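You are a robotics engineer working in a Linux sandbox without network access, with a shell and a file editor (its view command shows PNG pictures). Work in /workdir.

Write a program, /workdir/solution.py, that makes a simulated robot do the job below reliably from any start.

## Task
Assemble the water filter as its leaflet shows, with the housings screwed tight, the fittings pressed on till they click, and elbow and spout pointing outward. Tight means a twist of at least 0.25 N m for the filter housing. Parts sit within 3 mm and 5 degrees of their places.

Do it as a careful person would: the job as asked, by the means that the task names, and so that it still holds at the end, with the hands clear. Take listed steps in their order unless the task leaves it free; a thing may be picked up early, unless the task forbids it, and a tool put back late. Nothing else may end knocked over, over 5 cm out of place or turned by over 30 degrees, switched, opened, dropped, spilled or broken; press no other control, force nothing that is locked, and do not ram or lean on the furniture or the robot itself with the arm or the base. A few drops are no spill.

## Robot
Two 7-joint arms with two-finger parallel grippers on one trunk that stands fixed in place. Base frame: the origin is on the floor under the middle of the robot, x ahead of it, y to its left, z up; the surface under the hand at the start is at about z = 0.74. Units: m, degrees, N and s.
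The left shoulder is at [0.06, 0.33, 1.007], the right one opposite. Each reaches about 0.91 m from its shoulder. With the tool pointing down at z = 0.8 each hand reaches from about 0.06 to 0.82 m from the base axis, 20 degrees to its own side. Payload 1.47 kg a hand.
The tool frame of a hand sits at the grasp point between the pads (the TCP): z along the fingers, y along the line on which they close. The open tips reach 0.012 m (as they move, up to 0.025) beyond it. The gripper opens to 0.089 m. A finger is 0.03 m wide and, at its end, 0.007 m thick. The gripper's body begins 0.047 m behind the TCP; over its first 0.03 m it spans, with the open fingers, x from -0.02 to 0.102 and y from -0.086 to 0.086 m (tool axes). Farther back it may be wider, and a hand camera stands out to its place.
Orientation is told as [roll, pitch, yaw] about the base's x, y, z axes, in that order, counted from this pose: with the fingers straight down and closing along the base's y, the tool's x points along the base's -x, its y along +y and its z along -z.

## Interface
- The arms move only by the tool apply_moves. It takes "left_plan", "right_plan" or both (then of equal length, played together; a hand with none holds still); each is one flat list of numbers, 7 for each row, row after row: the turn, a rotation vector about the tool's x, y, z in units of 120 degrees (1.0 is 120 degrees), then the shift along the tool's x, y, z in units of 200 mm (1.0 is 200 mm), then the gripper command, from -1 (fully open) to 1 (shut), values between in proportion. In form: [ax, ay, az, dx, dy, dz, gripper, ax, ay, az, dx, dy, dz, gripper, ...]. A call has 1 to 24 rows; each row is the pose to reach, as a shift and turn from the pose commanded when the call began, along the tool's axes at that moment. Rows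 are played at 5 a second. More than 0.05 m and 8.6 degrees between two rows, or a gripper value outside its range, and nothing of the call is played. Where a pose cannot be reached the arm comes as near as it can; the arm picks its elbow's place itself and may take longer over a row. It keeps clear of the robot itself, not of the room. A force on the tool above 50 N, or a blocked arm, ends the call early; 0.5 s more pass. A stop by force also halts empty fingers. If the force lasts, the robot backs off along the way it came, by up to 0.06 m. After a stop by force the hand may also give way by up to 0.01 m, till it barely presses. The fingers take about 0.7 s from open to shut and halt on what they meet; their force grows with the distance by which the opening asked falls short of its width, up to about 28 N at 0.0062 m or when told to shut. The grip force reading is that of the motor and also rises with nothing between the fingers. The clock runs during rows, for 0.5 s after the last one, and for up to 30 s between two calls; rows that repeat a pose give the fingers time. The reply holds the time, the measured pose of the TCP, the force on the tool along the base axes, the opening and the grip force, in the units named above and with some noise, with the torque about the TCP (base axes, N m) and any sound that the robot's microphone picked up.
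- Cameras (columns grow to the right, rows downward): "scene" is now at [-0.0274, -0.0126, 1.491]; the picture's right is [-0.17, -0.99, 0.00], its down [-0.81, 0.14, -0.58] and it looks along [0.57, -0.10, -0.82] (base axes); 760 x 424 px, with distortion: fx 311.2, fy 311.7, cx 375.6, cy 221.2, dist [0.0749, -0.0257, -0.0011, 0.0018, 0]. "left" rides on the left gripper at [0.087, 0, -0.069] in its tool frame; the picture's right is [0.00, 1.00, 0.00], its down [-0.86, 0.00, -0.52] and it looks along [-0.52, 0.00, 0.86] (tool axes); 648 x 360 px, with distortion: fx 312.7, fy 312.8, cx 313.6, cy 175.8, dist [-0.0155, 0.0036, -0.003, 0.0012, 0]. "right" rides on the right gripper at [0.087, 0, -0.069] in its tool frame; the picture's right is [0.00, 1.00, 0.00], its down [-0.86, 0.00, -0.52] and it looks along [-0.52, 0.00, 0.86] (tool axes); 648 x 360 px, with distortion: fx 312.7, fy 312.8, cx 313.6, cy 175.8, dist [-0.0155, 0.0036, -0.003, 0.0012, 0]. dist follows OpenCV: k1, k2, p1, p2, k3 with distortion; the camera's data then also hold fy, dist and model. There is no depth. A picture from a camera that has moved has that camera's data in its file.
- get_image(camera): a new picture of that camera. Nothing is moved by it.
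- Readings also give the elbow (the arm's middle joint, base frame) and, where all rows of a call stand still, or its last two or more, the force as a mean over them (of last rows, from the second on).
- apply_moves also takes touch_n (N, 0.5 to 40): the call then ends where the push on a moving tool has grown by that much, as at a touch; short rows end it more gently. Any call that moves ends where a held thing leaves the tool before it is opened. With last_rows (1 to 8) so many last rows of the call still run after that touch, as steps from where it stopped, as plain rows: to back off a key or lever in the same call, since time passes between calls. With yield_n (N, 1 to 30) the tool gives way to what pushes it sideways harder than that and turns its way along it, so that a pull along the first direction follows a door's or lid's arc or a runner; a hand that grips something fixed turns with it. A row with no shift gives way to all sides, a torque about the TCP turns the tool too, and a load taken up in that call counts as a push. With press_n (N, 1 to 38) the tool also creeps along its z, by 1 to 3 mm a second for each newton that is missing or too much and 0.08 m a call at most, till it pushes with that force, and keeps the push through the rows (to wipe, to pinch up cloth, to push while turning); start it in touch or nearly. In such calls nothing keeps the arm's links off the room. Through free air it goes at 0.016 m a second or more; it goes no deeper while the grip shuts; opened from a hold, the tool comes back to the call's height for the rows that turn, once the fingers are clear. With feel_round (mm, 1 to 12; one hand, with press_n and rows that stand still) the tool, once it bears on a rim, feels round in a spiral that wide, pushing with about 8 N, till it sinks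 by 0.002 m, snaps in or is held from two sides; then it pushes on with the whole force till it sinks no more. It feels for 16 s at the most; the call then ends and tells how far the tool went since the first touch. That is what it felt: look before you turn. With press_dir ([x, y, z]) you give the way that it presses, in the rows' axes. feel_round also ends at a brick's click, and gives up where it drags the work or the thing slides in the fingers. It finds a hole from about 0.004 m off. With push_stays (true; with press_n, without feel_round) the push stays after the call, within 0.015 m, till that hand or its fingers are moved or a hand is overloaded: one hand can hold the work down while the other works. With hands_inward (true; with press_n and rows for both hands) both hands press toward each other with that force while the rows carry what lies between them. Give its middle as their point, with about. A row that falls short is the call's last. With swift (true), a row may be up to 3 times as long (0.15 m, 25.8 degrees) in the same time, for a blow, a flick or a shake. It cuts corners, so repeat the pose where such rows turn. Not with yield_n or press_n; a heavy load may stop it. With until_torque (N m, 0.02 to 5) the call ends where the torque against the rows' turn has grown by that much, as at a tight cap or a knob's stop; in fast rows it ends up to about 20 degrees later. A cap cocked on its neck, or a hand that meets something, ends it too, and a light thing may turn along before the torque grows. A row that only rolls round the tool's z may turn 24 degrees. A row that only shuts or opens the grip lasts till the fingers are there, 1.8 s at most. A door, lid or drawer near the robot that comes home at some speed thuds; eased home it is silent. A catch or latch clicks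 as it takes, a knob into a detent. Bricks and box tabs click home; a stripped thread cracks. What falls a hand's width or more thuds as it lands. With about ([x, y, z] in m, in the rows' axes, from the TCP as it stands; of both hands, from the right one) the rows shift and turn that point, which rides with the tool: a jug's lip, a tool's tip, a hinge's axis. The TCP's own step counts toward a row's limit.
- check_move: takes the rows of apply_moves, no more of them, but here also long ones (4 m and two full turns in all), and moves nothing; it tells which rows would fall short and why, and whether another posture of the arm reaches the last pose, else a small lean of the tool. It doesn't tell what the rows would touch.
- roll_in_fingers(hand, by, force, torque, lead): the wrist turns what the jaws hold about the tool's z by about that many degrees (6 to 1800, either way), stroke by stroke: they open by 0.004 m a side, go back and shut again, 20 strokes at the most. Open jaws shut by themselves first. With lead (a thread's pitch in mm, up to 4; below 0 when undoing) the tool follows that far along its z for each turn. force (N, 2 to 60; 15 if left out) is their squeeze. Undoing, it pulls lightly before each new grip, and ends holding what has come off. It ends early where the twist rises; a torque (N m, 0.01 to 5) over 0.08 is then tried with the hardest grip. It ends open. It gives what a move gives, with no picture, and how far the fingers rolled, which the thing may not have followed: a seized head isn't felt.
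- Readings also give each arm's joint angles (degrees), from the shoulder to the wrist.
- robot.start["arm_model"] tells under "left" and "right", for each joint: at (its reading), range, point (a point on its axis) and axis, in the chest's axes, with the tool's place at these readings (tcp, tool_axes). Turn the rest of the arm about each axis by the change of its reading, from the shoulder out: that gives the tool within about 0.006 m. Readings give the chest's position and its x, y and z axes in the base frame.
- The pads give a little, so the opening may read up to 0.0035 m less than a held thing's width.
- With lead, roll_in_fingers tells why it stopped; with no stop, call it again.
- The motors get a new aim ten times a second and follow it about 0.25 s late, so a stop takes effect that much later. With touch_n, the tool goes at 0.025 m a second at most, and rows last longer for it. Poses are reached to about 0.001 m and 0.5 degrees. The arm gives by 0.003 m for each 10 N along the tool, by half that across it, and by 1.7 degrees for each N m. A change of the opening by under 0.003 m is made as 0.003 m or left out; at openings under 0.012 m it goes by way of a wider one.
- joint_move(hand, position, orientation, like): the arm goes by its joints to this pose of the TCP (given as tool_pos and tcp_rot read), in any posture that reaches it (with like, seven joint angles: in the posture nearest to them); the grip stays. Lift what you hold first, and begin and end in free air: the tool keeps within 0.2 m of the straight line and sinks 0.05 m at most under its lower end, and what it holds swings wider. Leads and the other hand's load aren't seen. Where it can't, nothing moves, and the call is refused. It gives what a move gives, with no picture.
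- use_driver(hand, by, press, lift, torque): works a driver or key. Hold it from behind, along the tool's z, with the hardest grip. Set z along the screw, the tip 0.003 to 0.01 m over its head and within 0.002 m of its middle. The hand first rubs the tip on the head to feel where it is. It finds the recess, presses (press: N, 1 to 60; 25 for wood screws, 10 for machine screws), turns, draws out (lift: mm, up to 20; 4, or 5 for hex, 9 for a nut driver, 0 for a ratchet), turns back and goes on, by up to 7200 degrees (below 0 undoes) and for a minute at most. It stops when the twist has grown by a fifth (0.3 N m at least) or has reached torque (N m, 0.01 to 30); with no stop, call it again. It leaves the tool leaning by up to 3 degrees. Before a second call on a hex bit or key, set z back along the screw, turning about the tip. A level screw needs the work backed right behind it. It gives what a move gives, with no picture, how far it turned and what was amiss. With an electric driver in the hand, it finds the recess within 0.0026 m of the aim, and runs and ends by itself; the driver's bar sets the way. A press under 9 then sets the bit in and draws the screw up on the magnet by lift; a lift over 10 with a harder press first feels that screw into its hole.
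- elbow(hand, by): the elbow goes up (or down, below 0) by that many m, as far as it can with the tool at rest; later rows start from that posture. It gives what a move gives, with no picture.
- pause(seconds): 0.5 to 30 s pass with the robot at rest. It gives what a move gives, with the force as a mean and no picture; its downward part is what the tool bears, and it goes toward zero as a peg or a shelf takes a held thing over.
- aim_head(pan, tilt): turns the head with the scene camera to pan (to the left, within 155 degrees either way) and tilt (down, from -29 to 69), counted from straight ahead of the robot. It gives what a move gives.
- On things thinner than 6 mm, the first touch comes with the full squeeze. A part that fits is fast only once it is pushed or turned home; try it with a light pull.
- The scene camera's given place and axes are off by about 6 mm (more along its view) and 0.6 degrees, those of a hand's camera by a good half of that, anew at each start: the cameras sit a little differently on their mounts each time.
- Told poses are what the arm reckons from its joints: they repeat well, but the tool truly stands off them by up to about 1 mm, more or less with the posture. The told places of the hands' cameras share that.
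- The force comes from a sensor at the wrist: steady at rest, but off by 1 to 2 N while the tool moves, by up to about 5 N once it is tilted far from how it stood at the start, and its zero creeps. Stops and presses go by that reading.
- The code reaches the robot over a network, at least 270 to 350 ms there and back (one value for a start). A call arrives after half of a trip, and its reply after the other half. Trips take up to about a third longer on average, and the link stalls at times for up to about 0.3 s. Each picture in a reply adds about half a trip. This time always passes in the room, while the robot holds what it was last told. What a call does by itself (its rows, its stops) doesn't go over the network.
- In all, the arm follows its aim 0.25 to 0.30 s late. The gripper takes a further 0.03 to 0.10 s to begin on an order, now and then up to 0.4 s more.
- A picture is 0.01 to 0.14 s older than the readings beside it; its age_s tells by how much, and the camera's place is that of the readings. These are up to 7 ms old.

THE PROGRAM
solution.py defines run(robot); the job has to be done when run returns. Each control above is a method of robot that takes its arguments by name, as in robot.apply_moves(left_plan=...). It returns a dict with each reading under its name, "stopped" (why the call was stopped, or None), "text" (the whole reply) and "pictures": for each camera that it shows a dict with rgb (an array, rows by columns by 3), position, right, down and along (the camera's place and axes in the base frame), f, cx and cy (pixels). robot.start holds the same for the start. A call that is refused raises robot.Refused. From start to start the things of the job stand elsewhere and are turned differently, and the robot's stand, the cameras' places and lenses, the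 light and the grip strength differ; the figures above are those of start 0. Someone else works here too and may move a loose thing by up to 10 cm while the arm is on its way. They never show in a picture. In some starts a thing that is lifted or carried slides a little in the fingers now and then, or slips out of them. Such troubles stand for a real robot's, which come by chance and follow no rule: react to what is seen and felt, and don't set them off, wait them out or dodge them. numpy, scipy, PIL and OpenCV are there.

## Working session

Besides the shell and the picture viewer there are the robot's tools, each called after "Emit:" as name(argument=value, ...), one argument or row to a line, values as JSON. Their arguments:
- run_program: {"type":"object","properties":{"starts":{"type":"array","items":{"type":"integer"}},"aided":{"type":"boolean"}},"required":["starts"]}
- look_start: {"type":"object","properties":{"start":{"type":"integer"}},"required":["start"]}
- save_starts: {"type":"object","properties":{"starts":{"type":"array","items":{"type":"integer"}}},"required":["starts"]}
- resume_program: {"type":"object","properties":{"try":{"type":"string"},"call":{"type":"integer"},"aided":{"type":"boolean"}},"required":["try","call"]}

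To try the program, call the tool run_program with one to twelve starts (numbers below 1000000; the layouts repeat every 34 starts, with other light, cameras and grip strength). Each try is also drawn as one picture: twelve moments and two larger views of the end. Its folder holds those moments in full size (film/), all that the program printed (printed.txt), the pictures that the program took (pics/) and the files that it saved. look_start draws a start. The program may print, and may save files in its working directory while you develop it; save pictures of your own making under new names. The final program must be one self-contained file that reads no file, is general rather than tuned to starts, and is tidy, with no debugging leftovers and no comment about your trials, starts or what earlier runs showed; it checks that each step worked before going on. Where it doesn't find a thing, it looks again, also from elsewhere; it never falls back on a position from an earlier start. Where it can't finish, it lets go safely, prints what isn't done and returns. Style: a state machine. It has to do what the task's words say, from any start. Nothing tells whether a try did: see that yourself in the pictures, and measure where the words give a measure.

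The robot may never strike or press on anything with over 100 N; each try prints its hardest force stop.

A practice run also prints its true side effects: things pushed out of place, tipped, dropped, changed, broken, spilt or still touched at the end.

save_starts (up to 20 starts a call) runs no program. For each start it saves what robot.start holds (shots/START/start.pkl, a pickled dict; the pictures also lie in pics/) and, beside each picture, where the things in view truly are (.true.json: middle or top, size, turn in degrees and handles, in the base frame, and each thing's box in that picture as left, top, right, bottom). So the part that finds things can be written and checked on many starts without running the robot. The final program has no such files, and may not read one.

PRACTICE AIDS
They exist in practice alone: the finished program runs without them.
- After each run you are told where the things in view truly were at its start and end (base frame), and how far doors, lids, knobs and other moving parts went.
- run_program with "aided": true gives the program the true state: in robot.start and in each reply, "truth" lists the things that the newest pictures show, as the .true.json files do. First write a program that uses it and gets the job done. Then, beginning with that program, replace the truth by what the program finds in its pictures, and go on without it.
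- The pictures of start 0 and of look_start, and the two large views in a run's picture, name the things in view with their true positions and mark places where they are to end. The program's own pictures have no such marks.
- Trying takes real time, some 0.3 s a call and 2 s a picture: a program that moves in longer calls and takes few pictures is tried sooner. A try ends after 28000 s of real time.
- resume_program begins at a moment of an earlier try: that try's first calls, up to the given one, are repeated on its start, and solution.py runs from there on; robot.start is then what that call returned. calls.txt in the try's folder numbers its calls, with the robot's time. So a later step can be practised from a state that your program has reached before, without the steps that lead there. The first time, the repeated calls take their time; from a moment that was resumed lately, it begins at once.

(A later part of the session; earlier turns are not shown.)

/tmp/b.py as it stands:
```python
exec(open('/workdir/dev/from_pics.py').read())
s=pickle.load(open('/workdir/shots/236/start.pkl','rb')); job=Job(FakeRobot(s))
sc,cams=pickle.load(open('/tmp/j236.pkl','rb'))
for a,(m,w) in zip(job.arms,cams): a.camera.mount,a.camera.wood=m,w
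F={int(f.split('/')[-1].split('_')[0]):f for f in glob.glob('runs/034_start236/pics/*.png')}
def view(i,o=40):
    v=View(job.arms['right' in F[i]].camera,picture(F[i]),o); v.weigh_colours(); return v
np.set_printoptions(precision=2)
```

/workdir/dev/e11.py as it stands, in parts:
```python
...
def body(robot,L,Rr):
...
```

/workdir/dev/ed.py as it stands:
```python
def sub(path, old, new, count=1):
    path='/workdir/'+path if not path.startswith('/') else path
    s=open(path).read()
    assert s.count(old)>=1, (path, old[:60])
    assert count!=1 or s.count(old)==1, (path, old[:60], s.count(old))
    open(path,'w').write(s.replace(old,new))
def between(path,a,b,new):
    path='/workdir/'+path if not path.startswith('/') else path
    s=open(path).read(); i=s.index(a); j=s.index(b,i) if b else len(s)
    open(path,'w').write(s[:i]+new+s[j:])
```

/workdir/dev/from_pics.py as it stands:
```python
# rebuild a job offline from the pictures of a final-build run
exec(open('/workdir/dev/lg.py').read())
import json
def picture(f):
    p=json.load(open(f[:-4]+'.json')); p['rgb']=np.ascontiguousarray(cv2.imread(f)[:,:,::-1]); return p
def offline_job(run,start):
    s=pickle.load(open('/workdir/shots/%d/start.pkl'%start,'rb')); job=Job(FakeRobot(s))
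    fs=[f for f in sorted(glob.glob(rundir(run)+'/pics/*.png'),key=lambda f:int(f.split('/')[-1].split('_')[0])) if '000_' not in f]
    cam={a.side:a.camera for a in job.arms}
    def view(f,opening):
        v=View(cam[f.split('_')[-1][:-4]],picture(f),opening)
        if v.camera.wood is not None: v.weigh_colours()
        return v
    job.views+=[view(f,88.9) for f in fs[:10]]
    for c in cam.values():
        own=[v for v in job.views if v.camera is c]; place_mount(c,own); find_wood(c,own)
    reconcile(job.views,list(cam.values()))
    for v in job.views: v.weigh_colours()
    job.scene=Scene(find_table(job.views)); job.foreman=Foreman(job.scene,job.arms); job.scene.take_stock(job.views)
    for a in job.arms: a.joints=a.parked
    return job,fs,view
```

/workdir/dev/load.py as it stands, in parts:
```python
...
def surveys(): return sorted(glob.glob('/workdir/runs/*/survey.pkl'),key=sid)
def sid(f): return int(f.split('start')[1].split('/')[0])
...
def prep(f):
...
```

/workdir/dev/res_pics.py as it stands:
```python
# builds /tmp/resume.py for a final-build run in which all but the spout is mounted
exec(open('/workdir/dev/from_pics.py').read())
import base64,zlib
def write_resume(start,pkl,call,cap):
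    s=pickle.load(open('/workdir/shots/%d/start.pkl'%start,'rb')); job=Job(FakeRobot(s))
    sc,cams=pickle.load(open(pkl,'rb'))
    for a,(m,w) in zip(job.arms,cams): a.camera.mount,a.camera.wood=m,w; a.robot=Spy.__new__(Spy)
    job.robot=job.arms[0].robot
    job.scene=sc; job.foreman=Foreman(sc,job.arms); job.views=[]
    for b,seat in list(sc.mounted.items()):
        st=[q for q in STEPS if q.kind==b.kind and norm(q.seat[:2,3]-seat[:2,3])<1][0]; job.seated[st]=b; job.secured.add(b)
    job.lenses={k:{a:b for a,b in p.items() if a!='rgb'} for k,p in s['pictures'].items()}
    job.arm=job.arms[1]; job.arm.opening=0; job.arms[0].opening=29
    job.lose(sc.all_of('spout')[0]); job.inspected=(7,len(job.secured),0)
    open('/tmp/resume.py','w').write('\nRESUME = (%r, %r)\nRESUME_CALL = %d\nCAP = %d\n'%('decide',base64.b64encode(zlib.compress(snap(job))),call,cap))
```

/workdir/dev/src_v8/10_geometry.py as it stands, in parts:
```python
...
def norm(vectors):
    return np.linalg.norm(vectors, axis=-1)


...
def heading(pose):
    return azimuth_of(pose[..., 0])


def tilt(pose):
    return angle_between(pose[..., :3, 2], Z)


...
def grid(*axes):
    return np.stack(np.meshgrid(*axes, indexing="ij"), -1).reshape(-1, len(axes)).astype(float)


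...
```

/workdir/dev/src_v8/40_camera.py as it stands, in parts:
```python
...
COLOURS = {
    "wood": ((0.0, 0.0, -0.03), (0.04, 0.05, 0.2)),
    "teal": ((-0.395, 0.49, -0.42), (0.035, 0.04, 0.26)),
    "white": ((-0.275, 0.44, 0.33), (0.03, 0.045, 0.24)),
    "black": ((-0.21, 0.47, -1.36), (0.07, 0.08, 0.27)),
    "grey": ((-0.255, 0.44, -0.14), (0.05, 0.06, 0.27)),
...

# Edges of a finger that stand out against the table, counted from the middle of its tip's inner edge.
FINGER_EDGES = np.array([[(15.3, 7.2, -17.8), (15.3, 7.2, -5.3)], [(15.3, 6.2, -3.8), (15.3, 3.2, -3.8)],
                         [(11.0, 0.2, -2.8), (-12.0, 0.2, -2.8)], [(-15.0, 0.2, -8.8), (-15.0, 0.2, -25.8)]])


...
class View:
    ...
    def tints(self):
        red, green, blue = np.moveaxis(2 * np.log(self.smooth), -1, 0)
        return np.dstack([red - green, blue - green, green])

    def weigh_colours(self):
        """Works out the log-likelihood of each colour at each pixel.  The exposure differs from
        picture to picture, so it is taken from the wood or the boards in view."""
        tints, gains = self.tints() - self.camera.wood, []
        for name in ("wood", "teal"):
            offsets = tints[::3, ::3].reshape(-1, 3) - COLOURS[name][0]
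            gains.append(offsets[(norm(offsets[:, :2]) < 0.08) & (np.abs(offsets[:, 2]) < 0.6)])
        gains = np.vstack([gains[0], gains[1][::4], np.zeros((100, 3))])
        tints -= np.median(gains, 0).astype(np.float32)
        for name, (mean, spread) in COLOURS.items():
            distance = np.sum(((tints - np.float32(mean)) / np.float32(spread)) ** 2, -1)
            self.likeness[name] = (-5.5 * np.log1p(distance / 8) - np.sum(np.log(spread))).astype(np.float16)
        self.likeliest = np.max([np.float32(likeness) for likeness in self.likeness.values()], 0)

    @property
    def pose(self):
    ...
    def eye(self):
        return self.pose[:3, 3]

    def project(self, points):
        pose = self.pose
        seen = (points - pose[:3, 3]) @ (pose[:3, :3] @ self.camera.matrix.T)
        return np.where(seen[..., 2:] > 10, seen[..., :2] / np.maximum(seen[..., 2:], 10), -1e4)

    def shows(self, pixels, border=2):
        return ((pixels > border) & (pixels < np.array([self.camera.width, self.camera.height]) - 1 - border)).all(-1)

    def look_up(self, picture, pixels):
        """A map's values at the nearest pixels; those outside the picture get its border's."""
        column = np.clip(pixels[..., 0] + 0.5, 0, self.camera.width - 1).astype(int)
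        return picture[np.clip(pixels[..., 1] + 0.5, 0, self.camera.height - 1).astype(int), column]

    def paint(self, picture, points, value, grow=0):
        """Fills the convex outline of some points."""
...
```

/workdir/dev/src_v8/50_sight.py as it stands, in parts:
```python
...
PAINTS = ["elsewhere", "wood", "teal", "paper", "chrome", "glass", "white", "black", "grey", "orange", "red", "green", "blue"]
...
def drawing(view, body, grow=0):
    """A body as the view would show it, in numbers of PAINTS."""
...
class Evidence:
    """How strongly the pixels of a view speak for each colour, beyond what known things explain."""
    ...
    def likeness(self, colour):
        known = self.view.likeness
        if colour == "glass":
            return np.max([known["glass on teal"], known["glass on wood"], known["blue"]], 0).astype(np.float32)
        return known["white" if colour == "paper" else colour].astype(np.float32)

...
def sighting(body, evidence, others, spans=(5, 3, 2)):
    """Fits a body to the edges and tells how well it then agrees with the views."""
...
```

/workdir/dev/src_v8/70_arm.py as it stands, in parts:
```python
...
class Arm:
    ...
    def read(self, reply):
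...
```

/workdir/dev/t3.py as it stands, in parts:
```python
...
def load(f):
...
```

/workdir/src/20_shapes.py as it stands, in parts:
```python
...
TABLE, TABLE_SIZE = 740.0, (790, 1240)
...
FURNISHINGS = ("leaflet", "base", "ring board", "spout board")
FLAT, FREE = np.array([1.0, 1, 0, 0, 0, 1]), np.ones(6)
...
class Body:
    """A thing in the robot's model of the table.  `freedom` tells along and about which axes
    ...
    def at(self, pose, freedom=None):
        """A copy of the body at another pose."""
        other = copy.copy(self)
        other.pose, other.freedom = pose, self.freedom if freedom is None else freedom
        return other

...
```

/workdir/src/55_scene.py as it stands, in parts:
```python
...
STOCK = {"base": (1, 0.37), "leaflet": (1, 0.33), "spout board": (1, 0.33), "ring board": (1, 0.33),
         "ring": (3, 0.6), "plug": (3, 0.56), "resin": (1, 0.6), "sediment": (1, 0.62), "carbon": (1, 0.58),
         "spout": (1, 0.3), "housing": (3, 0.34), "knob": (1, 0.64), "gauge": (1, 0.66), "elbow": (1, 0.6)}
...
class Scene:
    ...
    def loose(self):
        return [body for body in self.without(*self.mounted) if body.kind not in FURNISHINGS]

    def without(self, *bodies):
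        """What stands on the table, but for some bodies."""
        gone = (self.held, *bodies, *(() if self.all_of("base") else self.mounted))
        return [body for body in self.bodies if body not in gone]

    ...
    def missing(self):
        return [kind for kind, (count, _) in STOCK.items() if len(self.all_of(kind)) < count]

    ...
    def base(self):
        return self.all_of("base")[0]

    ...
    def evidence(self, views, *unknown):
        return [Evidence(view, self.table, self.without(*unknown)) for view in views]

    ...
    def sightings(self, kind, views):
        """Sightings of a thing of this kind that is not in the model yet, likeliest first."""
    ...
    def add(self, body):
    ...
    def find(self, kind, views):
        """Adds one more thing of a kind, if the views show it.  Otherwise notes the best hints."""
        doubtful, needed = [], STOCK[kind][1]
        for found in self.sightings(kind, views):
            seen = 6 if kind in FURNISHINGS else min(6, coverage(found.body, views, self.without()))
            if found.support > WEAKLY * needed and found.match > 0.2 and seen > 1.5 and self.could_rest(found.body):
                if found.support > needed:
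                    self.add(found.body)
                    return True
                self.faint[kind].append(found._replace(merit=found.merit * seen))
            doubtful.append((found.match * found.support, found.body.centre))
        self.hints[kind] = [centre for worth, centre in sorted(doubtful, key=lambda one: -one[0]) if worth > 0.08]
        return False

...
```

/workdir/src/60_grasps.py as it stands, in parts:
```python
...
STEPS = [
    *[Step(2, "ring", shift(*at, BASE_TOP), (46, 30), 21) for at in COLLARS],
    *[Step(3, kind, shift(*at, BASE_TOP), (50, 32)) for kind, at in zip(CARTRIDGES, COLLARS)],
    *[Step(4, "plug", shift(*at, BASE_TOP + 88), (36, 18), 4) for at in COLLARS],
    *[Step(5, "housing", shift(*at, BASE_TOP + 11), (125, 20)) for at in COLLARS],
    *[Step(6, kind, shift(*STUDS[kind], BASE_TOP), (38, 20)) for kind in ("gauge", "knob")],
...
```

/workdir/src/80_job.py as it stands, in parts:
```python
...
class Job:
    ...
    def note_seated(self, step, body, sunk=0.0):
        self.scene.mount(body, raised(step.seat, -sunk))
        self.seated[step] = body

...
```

View /workdir/view/a.png

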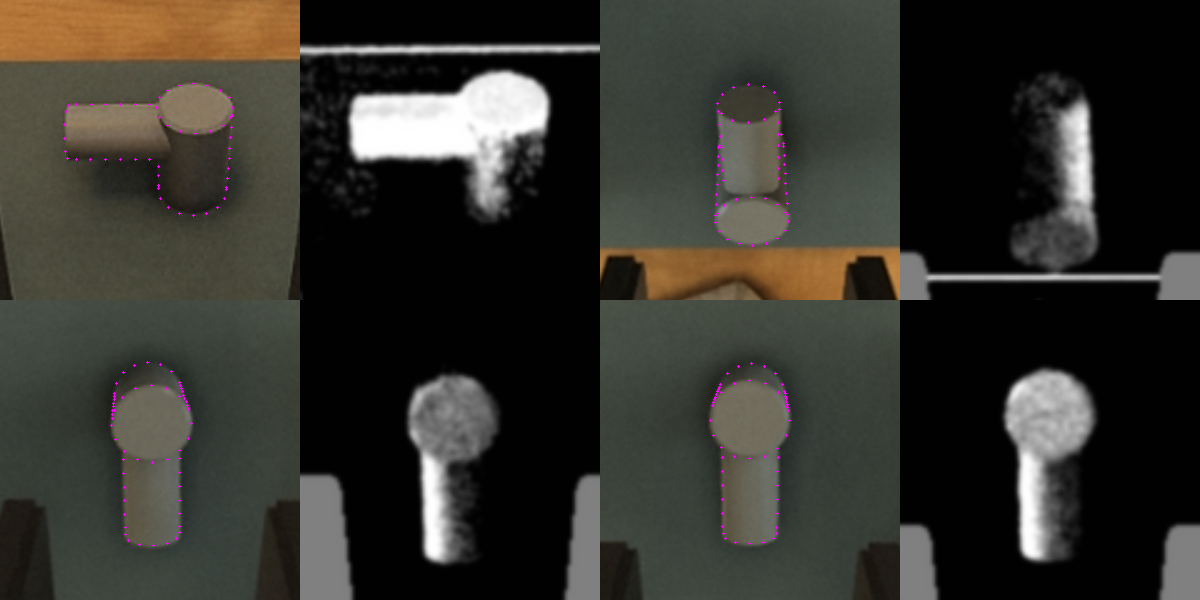

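```bash
cd /workdir; cat dev/t1.sh dev/t1.py; ls runs/*/survey.pkl | wc -l; ls runs/*/survey*.pkl | head -5
```

```text
#!/bin/bash
cd /workdir; export OMP_NUM_THREADS=1 OPENBLAS_NUM_THREADS=1
python dev/t1.py 0 "$@" > /tmp/t1a.txt 2>&1 & python dev/t1.py 1 "$@" > /tmp/t1b.txt 2>&1; wait
cat /tmp/t1a.txt /tmp/t1b.txt > /tmp/t1.txt
grep -v '^[ST] ' /tmp/t1.txt; echo "accepted but off:"; awk '$1=="S" && $4==1 && ($8>4.5 || $9>8)' /tmp/t1.txt
echo "min support accepted / max support of wrong:"; awk '$1=="S"{ if($4==1 && $8<4.5){ if(!($3 in m)||$7<m[$3]) m[$3]=$7 } else if($8>12 && $6>0.2){ if($7>w[$3]) w[$3]=$7 } } END{for(k in m) printf "%s %s/%s; ",k,m[k],w[k]; print ""}' /tmp/t1.txt; awk '$1=="T"{printf "%s:%ss ",$2,$3}' /tmp/t1.txt
# offline stock taking on all surveys: t1.py 0|1 [starts]
exec(open('/workdir/dev/load.py').read())
def test(f):
    t0=time.time(); s,cams,views=prep(f); scene=Scene(find_table(views)); T=truth_bodies(s['truth'])
    def err(b):
        C=[x for x in T if x.kind==b.kind]
        if not C: return 0,0
        x=min(C,key=lambda x:norm(x.centre-b.centre)); d=b.centre-1000*np.array(x.t['centre']); a=tilt(b.pose)
        if b.kind=='base': return norm(d[:2]),abs(wrapped(heading(b.pose)-x.t['yaw']))
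        return norm(d),abs(min(a,180-a)-min(x.t['tilt'],180-x.t['tilt'])) if b.kind in TWO_ENDED else abs(a-x.t['tilt'])
    old=scene.sightings; log=[]
    def spy(kind,views):
        for o in old(kind,views):
            log.append([o,False]); yield o
    scene.sightings=spy; add=scene.add
    def spy2(b): log[-1][1]=True; add(b)
    scene.add=spy2
    scene.take_stock(views)
    for o,ok in log: print('S',sid(f),o.body.kind.replace(' ','_'),int(ok),'%.2f %.2f %.2f'%o[:3],'%.1f %.1f'%err(o.body),*o.body.centre.astype(int))
    if scene.missing(): print('M',sid(f),scene.missing())
    print('T',sid(f),'%.0f'%(time.time()-t0),flush=True)
    pickle.dump(dict(table=scene.table,bodies=[(b.kind,b.pose,b.freedom) for b in scene.bodies]),open(f[:-4]+'_found.pkl','wb'))
FS=[f for f in surveys() if len(sys.argv)<3 or str(sid(f)) in sys.argv[2:]]
for f in FS[int(sys.argv[1])::2]: test(f)
35
runs/015_start34/survey.pkl
runs/015_start34/survey_cal.pkl
runs/015_start34/survey_cal2.pkl
runs/015_start34/survey_found.pkl
runs/015_start34/survey_ref.pkl
```

```bash
cd /workdir; export OMP_NUM_THREADS=1 OPENBLAS_NUM_THREADS=1; cat > /tmp/a.py <<'E'
exec(open('/workdir/dev/load.py').read())
np.set_printoptions(precision=3)
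out=[]
for f in surveys()[int(sys.argv[1])::2]:
    s,cams,views=prep(f); d=pickle.load(open(f[:-4]+'_found.pkl','rb'))
    bodies=[Body(k,p) for k,p,_ in d['bodies']]
    for side,cam in cams.items():
        acc=defaultdict(list); per=[]
        for v in views:
            if v.camera is not cam: continue
            e=Evidence(v,d['table'],bodies); t=v.tints()-cam.wood
            exp=np.zeros(v.rgb.shape[:2],np.uint8); v.paint(exp,grid(np.linspace(*d['table'][:,0],30),np.linspace(*d['table'][:,1],30),[TABLE]),1)
            for b in sorted(bodies,key=lambda b:(b.kind not in FURNISHINGS,-norm(b.centre-v.eye))):
                dr=drawing(v,b); np.copyto(exp,dr,where=dr>0)
            row={}
            for c in ('wood','teal','white','grey','blue','green','red','orange','black'):
                m=ndimage.binary_erosion((exp==PAINTS.index(c))&~e.blind&(e.expected==PAINTS.index(c)),iterations=2 if c!='red' else 1)
                if m.sum()>5: acc[c].append(t[m][::1+m.sum()//500]); row[c]=(np.median(t[m],0),m.sum())
            per.append(row)
        out.append((sid(f),side,cam.wood,{c:np.median(np.vstack(a),0) for c,a in acc.items()},per))
pickle.dump(out,open('/tmp/col%s.pkl'%sys.argv[1],'wb'))
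E
python /tmp/a.py 0 & python /tmp/a.py 1; wait; python - <<'E'
exec(open('/workdir/dev/load.py').read())
np.set_printoptions(precision=2)
O=sum([pickle.load(open('/tmp/col%d.pkl'%i,'rb')) for i in (0,1)],[])
for o in sorted(O,key=lambda o:o[3]['teal'][0]-o[3]['teal'][1])[::3]:
    print(o[0],o[1][0],o[2][:2],*['%s%s'%(c[:2],(o[3][c]-COLOURS[c][0])[:2]) for c in ('wood','teal','white','grey','blue','black') if c in o[3]])
for c in COLOURS:
    P=[(o[3][c]-COLOURS[c][0],o[3]['teal']-COLOURS['teal'][0]) for o in O if c in o[3]]
    if len(P)>5:
        A,B=map(np.array,zip(*P)); print(c,len(P),'mean',A.mean(0),'sd',A.std(0),'sd after teal',(A-B).std(0),'slope',[round(np.polyfit(B[:,i],A[:,i],1)[0],2) for i in range(3)])
# per view variation
for c in ('wood','teal','white'):
    D=np.array([r[c][0]-o[3][c] for o in O for r in o[4] if c in r and r[c][1]>1000]); print(c,'per view sd',D.std(0))
D=np.array([np.r_[r['teal'][0]-o[3]['teal'],r['wood'][0]-o[3]['wood']] for o in O for r in o[4] if 'teal' in r and r['teal'][1]>1000 and 'wood' in r]); print(np.corrcoef(D.T)[:3,3:])
E
```

```text
39 r [ 0.42 -0.6 ] wo[-0.02  0.03] te[-0.04  0.04] wh[-0.02  0.01] gr[-0.04  0.04] bl[-0.09  0.07] bl[-0.  0.]
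34 r [ 0.35 -0.58] wo[-0.    0.01] te[-0.04  0.03] wh[-0.01  0.01] gr[-0.03  0.02] bl[-0.12  0.05]
49 r [ 0.36 -0.56] wo[-0.    0.01] te[-0.03  0.03] wh[-0.02  0.02] gr[-0.01 -0.  ] bl[-0.11  0.07] bl[-0.02  0.02]
69 r [ 0.37 -0.54] wo[-0.  0.] te[-0.04  0.01] wh[-0.01 -0.  ] gr[-0.05  0.04] bl[-0.13  0.06] bl[-0.03  0.01]
60 r [ 0.35 -0.58] wo[0. 0.] te[-0.02  0.03] wh[-0.01  0.03] gr[-0.01  0.03] bl[-0.11  0.07] bl[-0.   -0.01]
56 r [ 0.21 -0.49] wo[-0.  0.] te[-0.03  0.02] wh[-0.    0.02] gr[-0.01  0.  ] bl[-0.12  0.05] bl[ 0.01 -0.04]
37 r [ 0.36 -0.55] wo[-0.  0.] te[-0.02  0.01] wh[-0.   -0.01] gr[-0.03  0.02] bl[-0.08  0.03] bl[ 0.04 -0.03]
67 r [ 0.36 -0.52] wo[ 0. -0.] te[-0.03  0.01] wh[-0.01 -0.01] gr[-0.01 -0.01] bl[-0.13  0.06] bl[-0.04  0.01]
44 r [ 0.37 -0.6 ] wo[ 0. -0.] te[-0.01  0.02] wh[-0.    0.02] gr[-0.01  0.01] bl[-0.08  0.05]
34 l [ 0.36 -0.57] wo[-0.01  0.01] te[-0.01  0.01] wh[0.   0.01] gr[ 0.07 -0.1 ] bl[-0.01  0.06] bl[ 0.   -0.01]
47 r [ 0.35 -0.57] wo[-0.    0.01] te[-0.01  0.01] wh[-0.01  0.  ] gr[ 0.01 -0.02] bl[-0.09  0.04]
49 l [ 0.33 -0.59] wo[-0.01  0.01] te[-0.    0.01] wh[-0.    0.01] gr[ 0.05 -0.08] bl[-0.   -0.01]
38 r [ 0.36 -0.63] wo[0. 0.] te[0.   0.01] wh[-0.01  0.03] bl[-0.07  0.05] bl[0.   0.02]
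42 l [ 0.35 -0.52] wo[-0.   -0.01] te[-0.01 -0.  ] wh[-0.02  0.01] gr[-0.02  0.01] bl[-0.27  0.14] bl[-0.04  0.03]
57 r [ 0.36 -0.65] wo[ 0.01 -0.01] te[0. 0.] wh[-0.01  0.05] gr[ 0.01 -0.01] bl[-0.1   0.06] bl[ 0.04 -0.04]
56 l [ 0.34 -0.57] wo[-0.01 -0.  ] te[0.01 0.  ] wh[-0.    0.02] gr[-0.03  0.05] bl[-0.09  0.04] bl[ 0.01 -0.  ]
62 l [ 0.33 -0.55] wo[-0.   -0.01] te[0.01 0.  ] wh[0.01 0.02] bl[-0.04  0.06] bl[ 0.05 -0.03]
37 l [ 0.35 -0.55] wo[-0.02  0.01] te[ 0.   -0.01] wh[-0.   -0.01] bl[-0.11  0.06] bl[-0.   -0.01]
60 l [ 0.35 -0.52] wo[-0.01 -0.01] te[ 0.01 -0.01] wh[0.   0.01] bl[-0.13  0.07] bl[-0.02  0.02]
57 l [ 0.35 -0.65] wo[-0.01  0.01] te[0.02 0.  ] wh[0.   0.04] bl[0.02 0.03] bl[0.02 0.01]
65 l [ 0.35 -0.59] wo[-0.01  0.  ] te[ 0.02 -0.01] wh[0.   0.02] bl[-0.11  0.06] bl[ 0.02 -0.02]
35 l [ 0.39 -0.6 ] wo[-0.02  0.01] te[ 0.02 -0.01] wh[ 0.   -0.01] bl[-0.05  0.07] bl[ 0.01 -0.02]
59 l [ 0.32 -0.59] wo[-0.01  0.  ] te[ 0.02 -0.02] wh[0.01 0.01] bl[-0.13  0.02] bl[-0.01  0.01]
53 l [ 0.35 -0.58] wo[-0.01  0.  ] te[ 0.05 -0.03] wh[-0.    0.03] gr[-0.02  0.03] bl[-0.03  0.01] bl[0.01 0.  ]
wood 70 mean [-0.    0.    0.05] sd [0.01 0.01 0.05] sd after teal [0.02 0.02 0.06] slope [np.float64(-0.11), np.float64(0.15), np.float64(0.12)]
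teal 70 mean [-0.01  0.01  0.11] sd [0.02 0.02 0.04] sd after teal [0. 0. 0.] slope [np.float64(1.0), np.float64(1.0), np.float64(1.0)]
white 70 mean [-0.01  0.02  0.15] sd [0.01 0.02 0.07] sd after teal [0.02 0.02 0.06] slope [np.float64(0.16), np.float64(0.13), np.float64(0.67)]
black 58 mean [-0.01  0.    0.03] sd [0.03 0.03 0.16] sd after teal [0.03 0.03 0.16] slope [np.float64(0.26), np.float64(-0.34), np.float64(0.1)]
grey 50 mean [-0.01  0.01  0.09] sd [0.02 0.03 0.15] sd after teal [0.02 0.03 0.14] slope [np.float64(0.53), np.float64(0.25), np.float64(1.37)]
orange 52 mean [ 0.01 -0.04  0.01] sd [0.06 0.07 0.2 ] sd after teal [0.07 0.07 0.21] slope [np.float64(-0.8), np.float64(-0.36), np.float64(0.08)]
red 70 mean [-0.01  0.01  0.07] sd [0.05 0.02 0.12] sd after teal [0.05 0.02 0.12] slope [np.float64(0.24), np.float64(0.38), np.float64(0.13)]
green 68 mean [-0.02 -0.01  0.1 ] sd [0.04 0.03 0.12] sd after teal [0.03 0.03 0.12] slope [np.float64(0.76), np.float64(0.44), np.float64(0.46)]
blue 69 mean [-0.09  0.06  0.08] sd [0.04 0.02 0.16] sd after teal [0.04 0.02 0.15] slope [np.float64(0.87), np.float64(0.24), np.float64(0.79)]
wood per view sd [0.01 0.01 0.05]
teal per view sd [0.01 0.01 0.05]
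white per view sd [0.01 0.01 0.08]
[[-0.03 -0.1   0.22]
 [ 0.03  0.04 -0.14]
 [-0.17  0.17  0.71]]
```

```bash
cd /workdir; export OMP_NUM_THREADS=1 OPENBLAS_NUM_THREADS=1; cat /tmp/b.py > /tmp/a.py; cat >> /tmp/a.py <<'E'
ids=sorted(F)[3:]
ids=[i for i in sorted(F) if 0<i][:10]
for a in job.arms:
    vs=[view(i,88.9) for i in ids if a.side in F[i]]
    floor = grid(np.arange(420, 800, 6), np.arange(-500, 500, 6), [TABLE])
    t = np.vstack([v.look_up(v.tints(), v.project(floor))[v.shows(v.project(floor))] for v in vs])-a.camera.wood
    print(a.side,a.camera.wood,'wood',np.median(t[norm(t[:,:2])<0.15],0))
    o=t-COLOURS['teal'][0]; c=np.zeros(3)
    for _ in range(4):
        m=(norm(o[:,:2]-c[:2])<0.08)&(abs(o[:,2])<0.45); c=np.median(o[m],0); print('   ',c,m.mean())
for i in (973,980,985,988,991,1087,1091,1094,1265,1285):
    v=view(i); t=v.tints().reshape(-1,3)-v.camera.wood; o=t-COLOURS['teal'][0]; m=(norm(o[:,:2]-(-.03,.03))<0.1)&(abs(o[:,2])<0.45)
    print(i,'wood',np.median(t[norm(t[:,:2])<0.15],0),'teal',np.median(o[m],0))
E
python /tmp/a.py
```

```text
left [ 0.36 -0.66  4.85] wood [-0.   -0.    0.02]
    [-0.01  0.03  0.11] 0.20860031325644313
    [-0.02  0.03  0.1 ] 0.22568702833546916
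    [-0.02  0.03  0.1 ] 0.2243343300583796
    [-0.02  0.03  0.1 ] 0.22401395415064787
right [ 0.38 -0.64  4.7 ] wood [ 0.   -0.01  0.  ]
    [-0.01  0.01  0.08] 0.19706753237487068
    [-0.01  0.02  0.08] 0.20737754628803826
    [-0.02  0.02  0.08] 0.2083764403695908
    [-0.02  0.02  0.08] 0.20859048910135208
973 wood [-0.01  0.03  0.12] teal [ 0.02 -0.02  0.26]
980 wood [0.01 0.01 0.04] teal [-0.05  0.07  0.05]
985 wood [-0.01  0.02  0.1 ] teal [-0.03  0.05  0.18]
988 wood [-0.   -0.02  0.08] teal [0.   0.03 0.22]
991 wood [-0.02  0.03  0.01] teal [0.01 0.   0.11]
1087 wood [-0.    0.01 -0.05] teal [-0.04  0.05  0.03]
1091 wood [-0.02  0.02  0.01] teal [-0.    0.02  0.12]
1094 wood [-0.01  0.03  0.07] teal [0.   0.01 0.19]
1265 wood [-0.01  0.03 -0.07] teal [-0.03  0.05  0.12]
1285 wood [-0.    0.01 -0.02] teal [-0.04  0.05  0.04]
```

```bash
cd /workdir; export OMP_NUM_THREADS=1 OPENBLAS_NUM_THREADS=1; python - <<'E'
exec(open('dev/ed.py').read())
C='src/40_camera.py'
sub(C,'''}


# Edges of a finger''','''}
BLUISH, BOARD_LIKE = np.array([-0.66, 0.75, 0]), ("teal", "grey", "glass on teal")

# Edges of a finger''')
between(C,'    def weigh_colours','        self.likeliest = np.max','''    def weigh_colours(self):
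        """Works out the log-likelihood of each colour at each pixel.  The exposure differs from
        picture to picture, so it is taken from the wood or the boards in view.  A board may look
        bluer than it is, and then so does what stands on it."""
        def offsets(name, width):
            found = tints[::3, ::3].reshape(-1, 3) - COLOURS[name][0]
            return found[(norm(found[:, :2]) < width) & (np.abs(found[:, 2]) < 0.6)]

        tints = self.tints() - self.camera.wood
        tints -= np.median(np.vstack([offsets("wood", 0.08), offsets("teal", 0.08)[::4], np.zeros((100, 3))]), 0).astype(np.float32)
        cast = BLUISH * max(0, np.median(np.r_[offsets("teal", 0.13) @ BLUISH, np.zeros(500)]))
        for name, (mean, spread) in COLOURS.items():
            distance = np.sum(((tints - np.float32(mean + cast * (name in BOARD_LIKE))) / np.float32(spread)) ** 2, -1)
            self.likeness[name] = (-5.5 * np.log1p(distance / 8) - np.sum(np.log(spread))).astype(np.float16)
''')
E
cat /tmp/b.py > /tmp/a.py; cat >> /tmp/a.py <<'E'
for ids in ((985,988,991),(985,988,991,994,997,1000),(1091,1094,1097,1100),(1265,1268,1271)):
    vs=[view(i) for i in ids]
    print(ids)
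    for f in itertools.islice(sc.sightings('elbow',vs),2): print('  ',round(f.merit,2),round(f.match,2),round(f.support,2),f.body.centre,round(tilt(f.body.pose)),round(heading(f.body.pose)))
best=next(sc.sightings('elbow',vs)).body
for i in (973,980,1087,1285):
    v=view(i,54 if i==973 else 40); ev=sc.evidence([v]); b=best.at(best.pose,FLAT); o=sighting(b,ev,sc.without(),(9,4,2)); print(i,o[:3],b.centre)
E
python /tmp/a.py
```

```text
(985, 988, 991)
   0.45 0.24 0.75 [631.65 151.12 764.05] 0 91
   0.42 0.24 0.71 [631.65 151.14 763.96] 0 91
(985, 988, 991, 994, 997, 1000)
   0.32 0.1 0.73 [631.72 150.99 763.95] 0 91
   0.3 0.1 0.73 [631.73 150.96 764.04] 0 91
(1091, 1094, 1097, 1100)
   0.31 0.14 0.72 [631.78 150.79 764.7 ] 1 91
   0.31 0.14 0.72 [631.78 150.8  764.69] 1 91
(1265, 1268, 1271)
   0.79 0.5 0.73 [631.93 150.61 764.02] 0 92
   0.78 0.5 0.73 [631.92 150.6  764.02] 0 92
973 (np.float64(0.6800423741558113), np.float64(0.39594143173167085), np.float32(0.7598543)) [629.47 151.   764.02]
980 (np.float64(0.8198949643060512), np.float64(0.6075279912993282), np.float32(0.8158141)) [632.43 150.28 764.02]
1087 (np.float64(0.7815321668764204), np.float64(0.4752041714925375), np.float32(0.8506197)) [632.13 151.34 764.02]
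1285 (np.float64(0.8334323814838277), np.float64(0.488505063666566), np.float32(0.8847526)) [631.73 151.25 764.02]
```

```bash
cd /workdir; cp /tmp/t1.txt /tmp/t1_old.txt 2>/dev/null; timeout 1500 dev/t1.sh > /tmp/t1_out.txt 2>&1; cat /tmp/t1_out.txt
```

```text
Still running in the background as job /tmp/bash_jobs.1000/b0ec6ac7e9a4 (pid 13678).
```

```bash
cd /workdir; cat /tmp/t1_out.txt; echo; echo OLD; grep '^M' /tmp/t1_old.txt; echo elbows; awk '$1=="S" && $3=="elbow" && ($7>0.5)' /tmp/t1.txt | awk '{printf "%s:%s m%s s%s e%s | ",$2,$4,$6,$7,$8}'
```

```text
M 38 ['elbow']
M 42 ['resin', 'housing']
M 46 ['carbon', 'housing']
M 54 ['resin']
M 58 ['elbow']
M 62 ['elbow']
M 64 ['sediment', 'housing']
M 66 ['elbow']
M 69 ['housing']
M 35 ['housing']
M 39 ['housing']
M 45 ['carbon', 'knob', 'elbow']
M 47 ['plug']
M 51 ['resin']
M 59 ['resin', 'elbow']
M 67 ['resin', 'housing']
accepted but off:
min support accepted / max support of wrong:
gauge 0.81/; sediment 0.86/; spout_board 0.54/; ring_board 0.49/; base 0.47/0.30; ring 0.75/; leaflet 0.34/; spout 0.38/; knob 0.77/; carbon 0.77/0.41; resin 0.75/0.47; elbow 0.63/0.43; plug 0.60/; housing 0.41/0.30; 
34:33s 36:32s 38:35s 40:33s 42:45s 44:32s 46:44s 48:35s 50:32s 52:42s 54:62s 56:57s 58:57s 60:60s 62:58s 64:76s 66:57s 69:67s 35:39s 37:35s 39:38s 41:32s 43:31s 45:44s 47:38s 49:33s 51:37s 53:47s 55:56s 57:59s 59:66s 61:57s 63:56s 65:56s 67:70s 
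OLD
M 38 ['elbow']
M 42 ['resin']
M 46 ['carbon', 'housing']
M 48 ['leaflet', 'plug', 'sediment', 'gauge']
M 54 ['resin']
M 58 ['elbow']
M 62 ['elbow']
M 64 ['sediment', 'housing']
M 66 ['elbow']
M 69 ['housing']
M 35 ['housing']
M 39 ['housing']
M 45 ['carbon', 'knob']
M 47 ['plug']
M 51 ['resin']
M 59 ['resin', 'elbow']
M 67 ['resin', 'housing']
elbows
34:1 m0.58 s0.82 e1.6 | 36:1 m0.62 s0.76 e1.6 | 38:0 m0.65 s0.70 e0.6 | 38:0 m0.66 s0.69 e0.6 | 38:0 m0.62 s0.72 e1.8 | 40:1 m0.79 s0.79 e0.9 | 42:1 m0.64 s0.69 e0.7 | 44:1 m0.65 s0.76 e1.2 | 46:1 m0.71 s0.79 e0.4 | 48:1 m0.68 s0.70 e1.6 | 50:1 m0.59 s0.80 e1.1 | 52:1 m0.45 s0.87 e1.9 | 54:1 m0.55 s0.82 e1.7 | 56:1 m0.55 s0.72 e1.0 | 58:0 m0.33 s0.83 e2.3 | 58:0 m0.51 s0.88 e2.2 | 58:0 m0.52 s0.85 e2.2 | 58:0 m0.50 s0.66 e8.0 | 58:0 m0.16 s0.61 e10.0 | 60:1 m0.59 s0.78 e0.2 | 62:0 m0.49 s0.79 e2.4 | 62:0 m0.49 s0.76 e1.7 | 64:1 m0.69 s0.86 e1.8 | 69:1 m0.48 s0.63 e1.4 | 35:1 m0.62 s0.73 e0.9 | 37:1 m0.47 s0.82 e2.8 | 39:1 m0.64 s0.75 e1.0 | 41:1 m0.58 s0.80 e1.6 | 43:1 m0.63 s0.71 e1.1 | 47:1 m0.66 s0.78 e1.0 | 49:1 m0.29 s0.80 e2.4 | 51:1 m0.66 s0.77 e0.7 | 53:1 m0.68 s0.81 e1.6 | 55:1 m0.55 s0.79 e1.2 | 57:1 m0.65 s0.81 e0.9 | 59:0 m0.23 s0.81 e0.0 | 59:0 m0.24 s0.72 e0.0 | 59:0 m0.23 s0.69 e0.0 | 59:0 m0.18 s0.73 e0.0 | 61:1 m0.50 s0.73 e1.4 | 63:1 m0.60 s0.79 e1.2 | 65:1 m0.64 s0.67 e0.9 | 67:1 m0.63 s0.83 e0.3 | 
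```

```bash
cd /workdir; export OMP_NUM_THREADS=1 OPENBLAS_NUM_THREADS=1; python - <<'E'
exec(open('dev/ed.py').read())
S='src/55_scene.py'
sub(S,'''        doubtful, needed = [], STOCK[kind][1]
''','''        doubtful, needed = [], STOCK[kind][1]
        least_match = 0 if kind == "elbow" else 0.2  # its grey hardly differs from the boards
''')
sub(S,'found.match > 0.2 and seen','found.match > least_match and seen')
E
tail -3 runs/028_start206/calls.txt; ls shots/206; cat > /tmp/a.py <<'E'
exec(open('/workdir/dev/res_pics.py').read())
old=pickle.load(open('/tmp/j206.pkl','rb')) if 0 else None
job,fs,view=offline_job('028_start206',206)
sc=job.scene; print(sc.missing(), sc.base.pose)
for b in sc.loose():
    if b.kind!='spout': sc.bodies.remove(b)
for st in STEPS[:-1]:
    b=Body(st.kind,np.eye(4)); sc.bodies.append(b); job.note_seated(st,b,6*(st.kind=='housing')); job.secured.add(b)
pickle.dump((sc,[(a.camera.mount,a.camera.wood) for a in job.arms]),open('/tmp/k206.pkl','wb'))
n=int(open('/workdir/runs/028_start206/calls.txt').read().strip().split('\n')[-1].split()[0])
write_resume(206,'/tmp/k206.pkl',n,9000); print(n)
E
python /tmp/a.py && dev/build.sh /tmp/resume.py
```

```text
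849 1881.8 s pause
850 1882.3 s get_image
851 1901.5 s joint_move
pics
start.pkl
['plug'] [[  1.    0.    0.  671.4]
 [ -0.    1.    0.    4.8]
 [  0.    0.    1.  740. ]
 [  0.    0.    0.    1. ]]
851
2801 solution.py
```

Emit:
resume_program(
  try="028_start206",
  call=851,
  aided=true,
)

```text
start 206: the program ran to its end; ended at 2505 s after 200 calls; force stops 0; side effects: none; picture: runs/037_start206/film.png
truly, at the start (base frame, m): filter base middle [0.672, 0.004, 0.771], turned -2.0 degrees; sealing ring middle [0.62, 0.392, 0.758], turned -90.0 degrees; sediment cartridge middle [0.795, 0.305, 0.798], turned -90.0 degrees; cartridge plug middle [0.705, 0.375, 0.765], turned -90.0 degrees; sealing ring middle [0.62, 0.305, 0.758], turned -90.0 degrees; carbon cartridge middle [0.748, 0.218, 0.798], turned 167.0 degrees; cartridge plug middle [0.705, 0.305, 0.765], turned -90.0 degrees; sealing ring middle [0.62, 0.218, 0.758], turned -90.0 degrees; resin cartridge middle [0.577, 0.139, 0.79], turned 42.0 degrees; cartridge plug middle [0.695, 0.44, 0.755], turned -156.0 degrees; filter housing middle [0.846, -0.194, 0.775], turned 0.0 degrees; filter housing middle [0.726, -0.232, 0.776], turned 90.0 degrees; filter housing middle [0.612, -0.466, 0.768], turned -17.0 degrees; inlet elbow middle [0.838, -0.123, 0.749], turned 172.0 degrees; pressure gauge middle [0.643, -0.286, 0.765], turned -108.0 degrees; flow knob middle [0.551, -0.294, 0.752], turned 147.0 degrees
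truly, at the end (base frame, m): filter base middle [0.67, 0.005, 0.771], turned -2.0 degrees; sealing ring middle [0.585, 0.04, 0.778], turned -97.0 degrees; sediment cartridge middle [0.585, 0.041, 0.826], turned -98.0 degrees; cartridge plug middle [0.671, 0.038, 0.879], turned -59.0 degrees; sealing ring middle [0.672, 0.038, 0.778], turned -32.0 degrees; carbon cartridge middle [0.672, 0.037, 0.826], turned 140.0 degrees; cartridge plug middle [0.759, 0.034, 0.879], turned -73.0 degrees; sealing ring middle [0.758, 0.034, 0.778], turned 124.0 degrees; resin cartridge middle [0.758, 0.034, 0.826], turned -49.0 degrees; cartridge plug middle [0.585, 0.041, 0.879], turned -167.0 degrees; filter housing middle [0.671, 0.037, 0.843], turned -86.0 degrees; filter housing middle [0.585, 0.041, 0.843], turned 153.0 degrees; filter housing middle [0.758, 0.033, 0.843], turned -118.0 degrees; inlet elbow middle [0.551, -0.04, 0.792], turned -2.0 degrees; pressure gauge middle [0.628, -0.043, 0.793], turned -135.0 degrees; flow knob middle [0.703, -0.046, 0.788], turned 33.0 degrees
2 mishaps; ['The filter is assembled.'] [] (elbow yaw -180) real 652 s, sim 2504 s
```

```bash
cd /workdir; cut -c1-200 runs/037_start206/trace.txt | grep -v "route room\|REFUSED"
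```

```text
  1910 s call 851 snap 0 decide 
  1910 s call 851 snap 1 hunt missing ['spout board', 'spout']
     find spout board True [ 708.8 -294.7  757. ] sup 0.00 match -0.01 
     find spout True [ 837.1 -205.3  750.9] sup 0.44 match 0.54 
  1927 s call 860 snap 2 decide 
     cpu 27 s
  1927 s call 860 snap 3 decide 
  1927 s call 860 snap 4 hunt missing ['spout board', 'spout']
     find spout board True [ 708.9 -295.5  757. ] sup 0.00 match 0.14 
     find spout False [ 837 -205  752  836 -206  750  836 -206  750  821 -201  753] sup 0.20 match -0.03 
     cpu 10 s
  1974 s call 870 snap 5 decide 
  1974 s call 870 snap 6 hunt missing ['spout']
     find spout True [ 836.9 -206.1  751.5] sup 0.56 match 0.60 
  1999 s call 879 snap 7 decide 
     cpu 13 s
== right spout ASIDE [ 725.7 -164.   749.2] tilt 92 cost 20.7 lean 37/37 w2 at [ 836.9 -206.1  751.5] tilt 92
  1999 s call 879 snap 8 reach 
     confirm spout True sup 0.54 match 0.63 [-0.2  0.4 -0. ] [ 0.1  0.1 -0. ] 
  2026 s call 883 snap 9 shove 
  2043 s call 888 snap 10 decide 
  2043 s call 888 snap 11 hunt missing ['spout board', 'spout']
     find spout board True [ 709.5 -294.9  757. ] sup 0.00 match 0.01 
     find spout False [ 804 -238  754  803 -241  758  803 -240  757] sup 0.41 match 0.34 
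     cpu 11 s
  2056 s call 897 snap 12 decide 
  2056 s call 897 snap 13 hunt missing ['spout']
     find spout True [ 805.5 -236.2  753.7] sup 0.33 match 0.42 
     cpu 6 s
  2083 s call 906 snap 14 decide 
     cpu 20 s
== right spout ASIDE [ 671.8 -143.   752.5] tilt 90 cost 11.9 lean 38/38 w2 at [ 805.5 -236.2  753.7] tilt 90
  2083 s call 906 snap 15 reach 
     confirm spout True sup 0.42 match 0.62 [ 0.9  0.3 -0. ] [-0.   0.  -0.7] 
  2114 s call 909 snap 16 shove 
  2133 s call 914 snap 17 decide 
  2133 s call 914 snap 18 hunt missing ['spout board', 'spout']
     find spout board True [ 710.1 -293.   757. ] sup 0.06 match 0.37 
     find spout True [ 724.9 -232.2  757.4] sup 0.41 match 0.41 
  2150 s call 924 snap 19 decide 
     cpu 21 s
== right spout ASIDE [ 566.8 -298.2  757.5] tilt 90 cost 4.8 lean 3/0 w12 at [ 724.9 -232.2  757.4] tilt 91
  2150 s call 924 snap 20 reach 
     confirm spout True sup 0.64 match 0.61 [-0.8 -1.1  0. ] [0.1 0.1 0.5] 
  2188 s call 929 snap 21 grasp 
  2200 s call 933 snap 22 carry  w 12.1
  2203 s call 934 snap 23 align 
     held sup 0.51 0.69 SLID [-4.7 -1.  11.4] [ 0.4 -7.6 -0.9]  log 85
     held sup 0.66 0.64  [ 0.4 -0.1  0.1] [ 0.   0.1 -0.1]  log 88
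  2212 s call 941 snap 24 insert 
     ! 943 apply_moves {'touch_n': 4} ['stopped in row 3 (right hand): the force on the tool changed by as much as was asked']
  2217 s call 943 snap 25 release height -9.5 F [-0.2 -0.1  0.1] w 12.1
  2220 s call 945 snap 26 check 
     confirm spout True sup 0.68 match 0.62 [-2.9  1.1 -0.3] [-0.6  0.3 -1.7] 
  2222 s call 947 snap 27 decide 
     cpu 9 s
== right spout step 15 cost 10.6 lean 16/75 w12 at [ 597.1 -208.9  757.1] tilt 91
  2222 s call 947 snap 28 reach 
     confirm spout True sup 0.36 match 0.41 [ 0.4  0.7 -0. ] [-0.1 -0.   1.2] 
  2236 s call 951 snap 29 grasp 
While in 'grasp': the fingers closed to 0 mm on the spout
  2246 s call 955 snap 30 recover 
  2250 s call 957 snap 31 decide 
  2250 s call 957 snap 32 inspect 
  2250 s call 957 snap 33 decide 
     cpu 9 s
== right spout step 15 cost 11.0 lean 16/75 w12 at [ 597.5 -208.2  757.1] tilt 91
  2250 s call 957 snap 34 reach 
     confirm spout True sup 0.50 match 0.56 [ 1.7  1.5 -1. ] [ 0.7 -1.1 -0.7] 
  2262 s call 960 snap 35 grasp 
While in 'grasp': the fingers closed to 0 mm on the spout
  2272 s call 964 snap 36 recover 
  2276 s call 966 snap 37 decide 
  2276 s call 966 snap 38 hunt missing ['spout board', 'spout']
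     find spout board True [ 709.6 -294.9  757. ] sup 0.00 match 0.00 
     find spout False [ 600 -205  750  600 -205  750  638 -193  810  533 -213  749] sup 0.38 match 0.11 
     cpu 13 s
  2295 s call 978 snap 39 decide 
  2295 s call 978 snap 40 hunt missing ['spout']
     find spout True [ 600.2 -206.1  747.4] sup 0.45 match 0.62 
     cpu 7 s
  2323 s call 988 snap 41 decide 
  2323 s call 988 snap 42 inspect 
  2323 s call 988 snap 43 decide 
     cpu 40 s
== right spout ASIDE [ 532.7 -238.7  748.2] tilt 91 cost 7.2 lean 22/22 w2 at [ 600.2 -206.1  747.4] tilt 91
  2323 s call 988 snap 44 reach 
     confirm spout True sup 0.56 match 0.69 [-0.3 -1.6  0. ] [-0.1  0.  -0.5] 
  2361 s call 992 snap 45 shove 
  2375 s call 996 snap 46 decide 
  2375 s call 996 snap 47 hunt missing ['spout board', 'spout']
     find spout board True [ 710.  -293.6  757. ] sup 0.00 match 0.00 
     find spout False [ 584 -164  751  585 -164  749  585 -164  749  585 -164  749] sup 0.23 match -0.01 
     cpu 10 s
  2392 s call 1006 snap 48 decide 
  2392 s call 1006 snap 49 hunt missing ['spout']
     find spout True [ 584.3 -165.6  748. ] sup 0.46 match 0.52 
  2424 s call 1016 snap 50 decide 
     cpu 6 s
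== right spout step 15 cost 14.0 lean 31/60 w12 at [ 584.3 -165.6  748. ] tilt 91
  2424 s call 1016 snap 51 reach 
     confirm spout True sup 0.65 match 0.67 [-0.  -0.6 -0. ] [-0.1  0.2  0. ] 
  2445 s call 1020 snap 52 grasp 
  2456 s call 1024 snap 53 carry  w 12.1
  2463 s call 1027 snap 54 align 
     held sup 0.74 0.82 SLID [-0.8 -0.  -0.8] [-0.4  1.1  0.4]  log 178
     base sup 0.57 [-1.9  0.8 -0.2] [-0.13, -0.09, -0.14] truth-est [ 0.4 -0.5  0. ] tilt 0/0
     held sup 0.84 0.81  [0.1 0.1 0.2] [-0.1  0.   0.1]  log 181
     base sup 0.58 [-0.6  0.3 -0. ] [-0.12, -0.13, -0.02] truth-est [ 0.9 -0.8  0. ] tilt 0/0
     held sup 0.76 0.83 SLID [-0.1 -0.6  1.7] [ 0.2 -1.1  0.2]  log 185
     base sup 0.57 [ 0.3  0.6 -0.1] [-0.1, -0.14, 0.0] truth-est [ 0.6 -1.2  0. ] tilt 0/0
  2477 s call 1038 snap 55 insert 
     ! 1039 apply_moves {'touch_n': 4} ['stopped in row 15 (right hand): the force on the tool changed by as much as was asked']
  2482 s call 1039 snap 56 press height 1.0 F [1.  0.2 1.5]
     {'press_n': 18} turned -0 moved [ 0.9  0.5 -0.8] F [-0.1 -2.8 14.3] Tz 0.37 w 12.1
     {'press_n': 26} turned -0 moved [  0.2   0.5 -12. ] F [-2.2 -3.4 20.5] Tz 0.41 w 12.4
     ! 1042 apply_moves {'press_n': 34} ['heard: snap']
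     {'press_n': 34} turned -0 moved [-0.5 -0.5 -1.4] F [-8.7 -5.7 31.2] Tz 0.59 w 12.4
  2490 s call 1042 snap 57 release height -11.8 F [-10.5  -4.2  30.4] w 12.4
  2498 s call 1047 snap 58 check 
     base sup 0.58 [-0.3  1.4 -0.4] [-0.0, -0.05, 0.33] truth-est [ 1.3 -1.6  0. ] tilt 0/0
     confirm spout True sup 0.70 match 0.01 [ 1.4 -0.7  0.5] [-0.9  0.2  0.2] 
  2500 s call 1049 snap 59 decide 
  2500 s call 1049 snap 60 finish 
The filter is assembled.
VERDICT (elbow yaw -180) []
```

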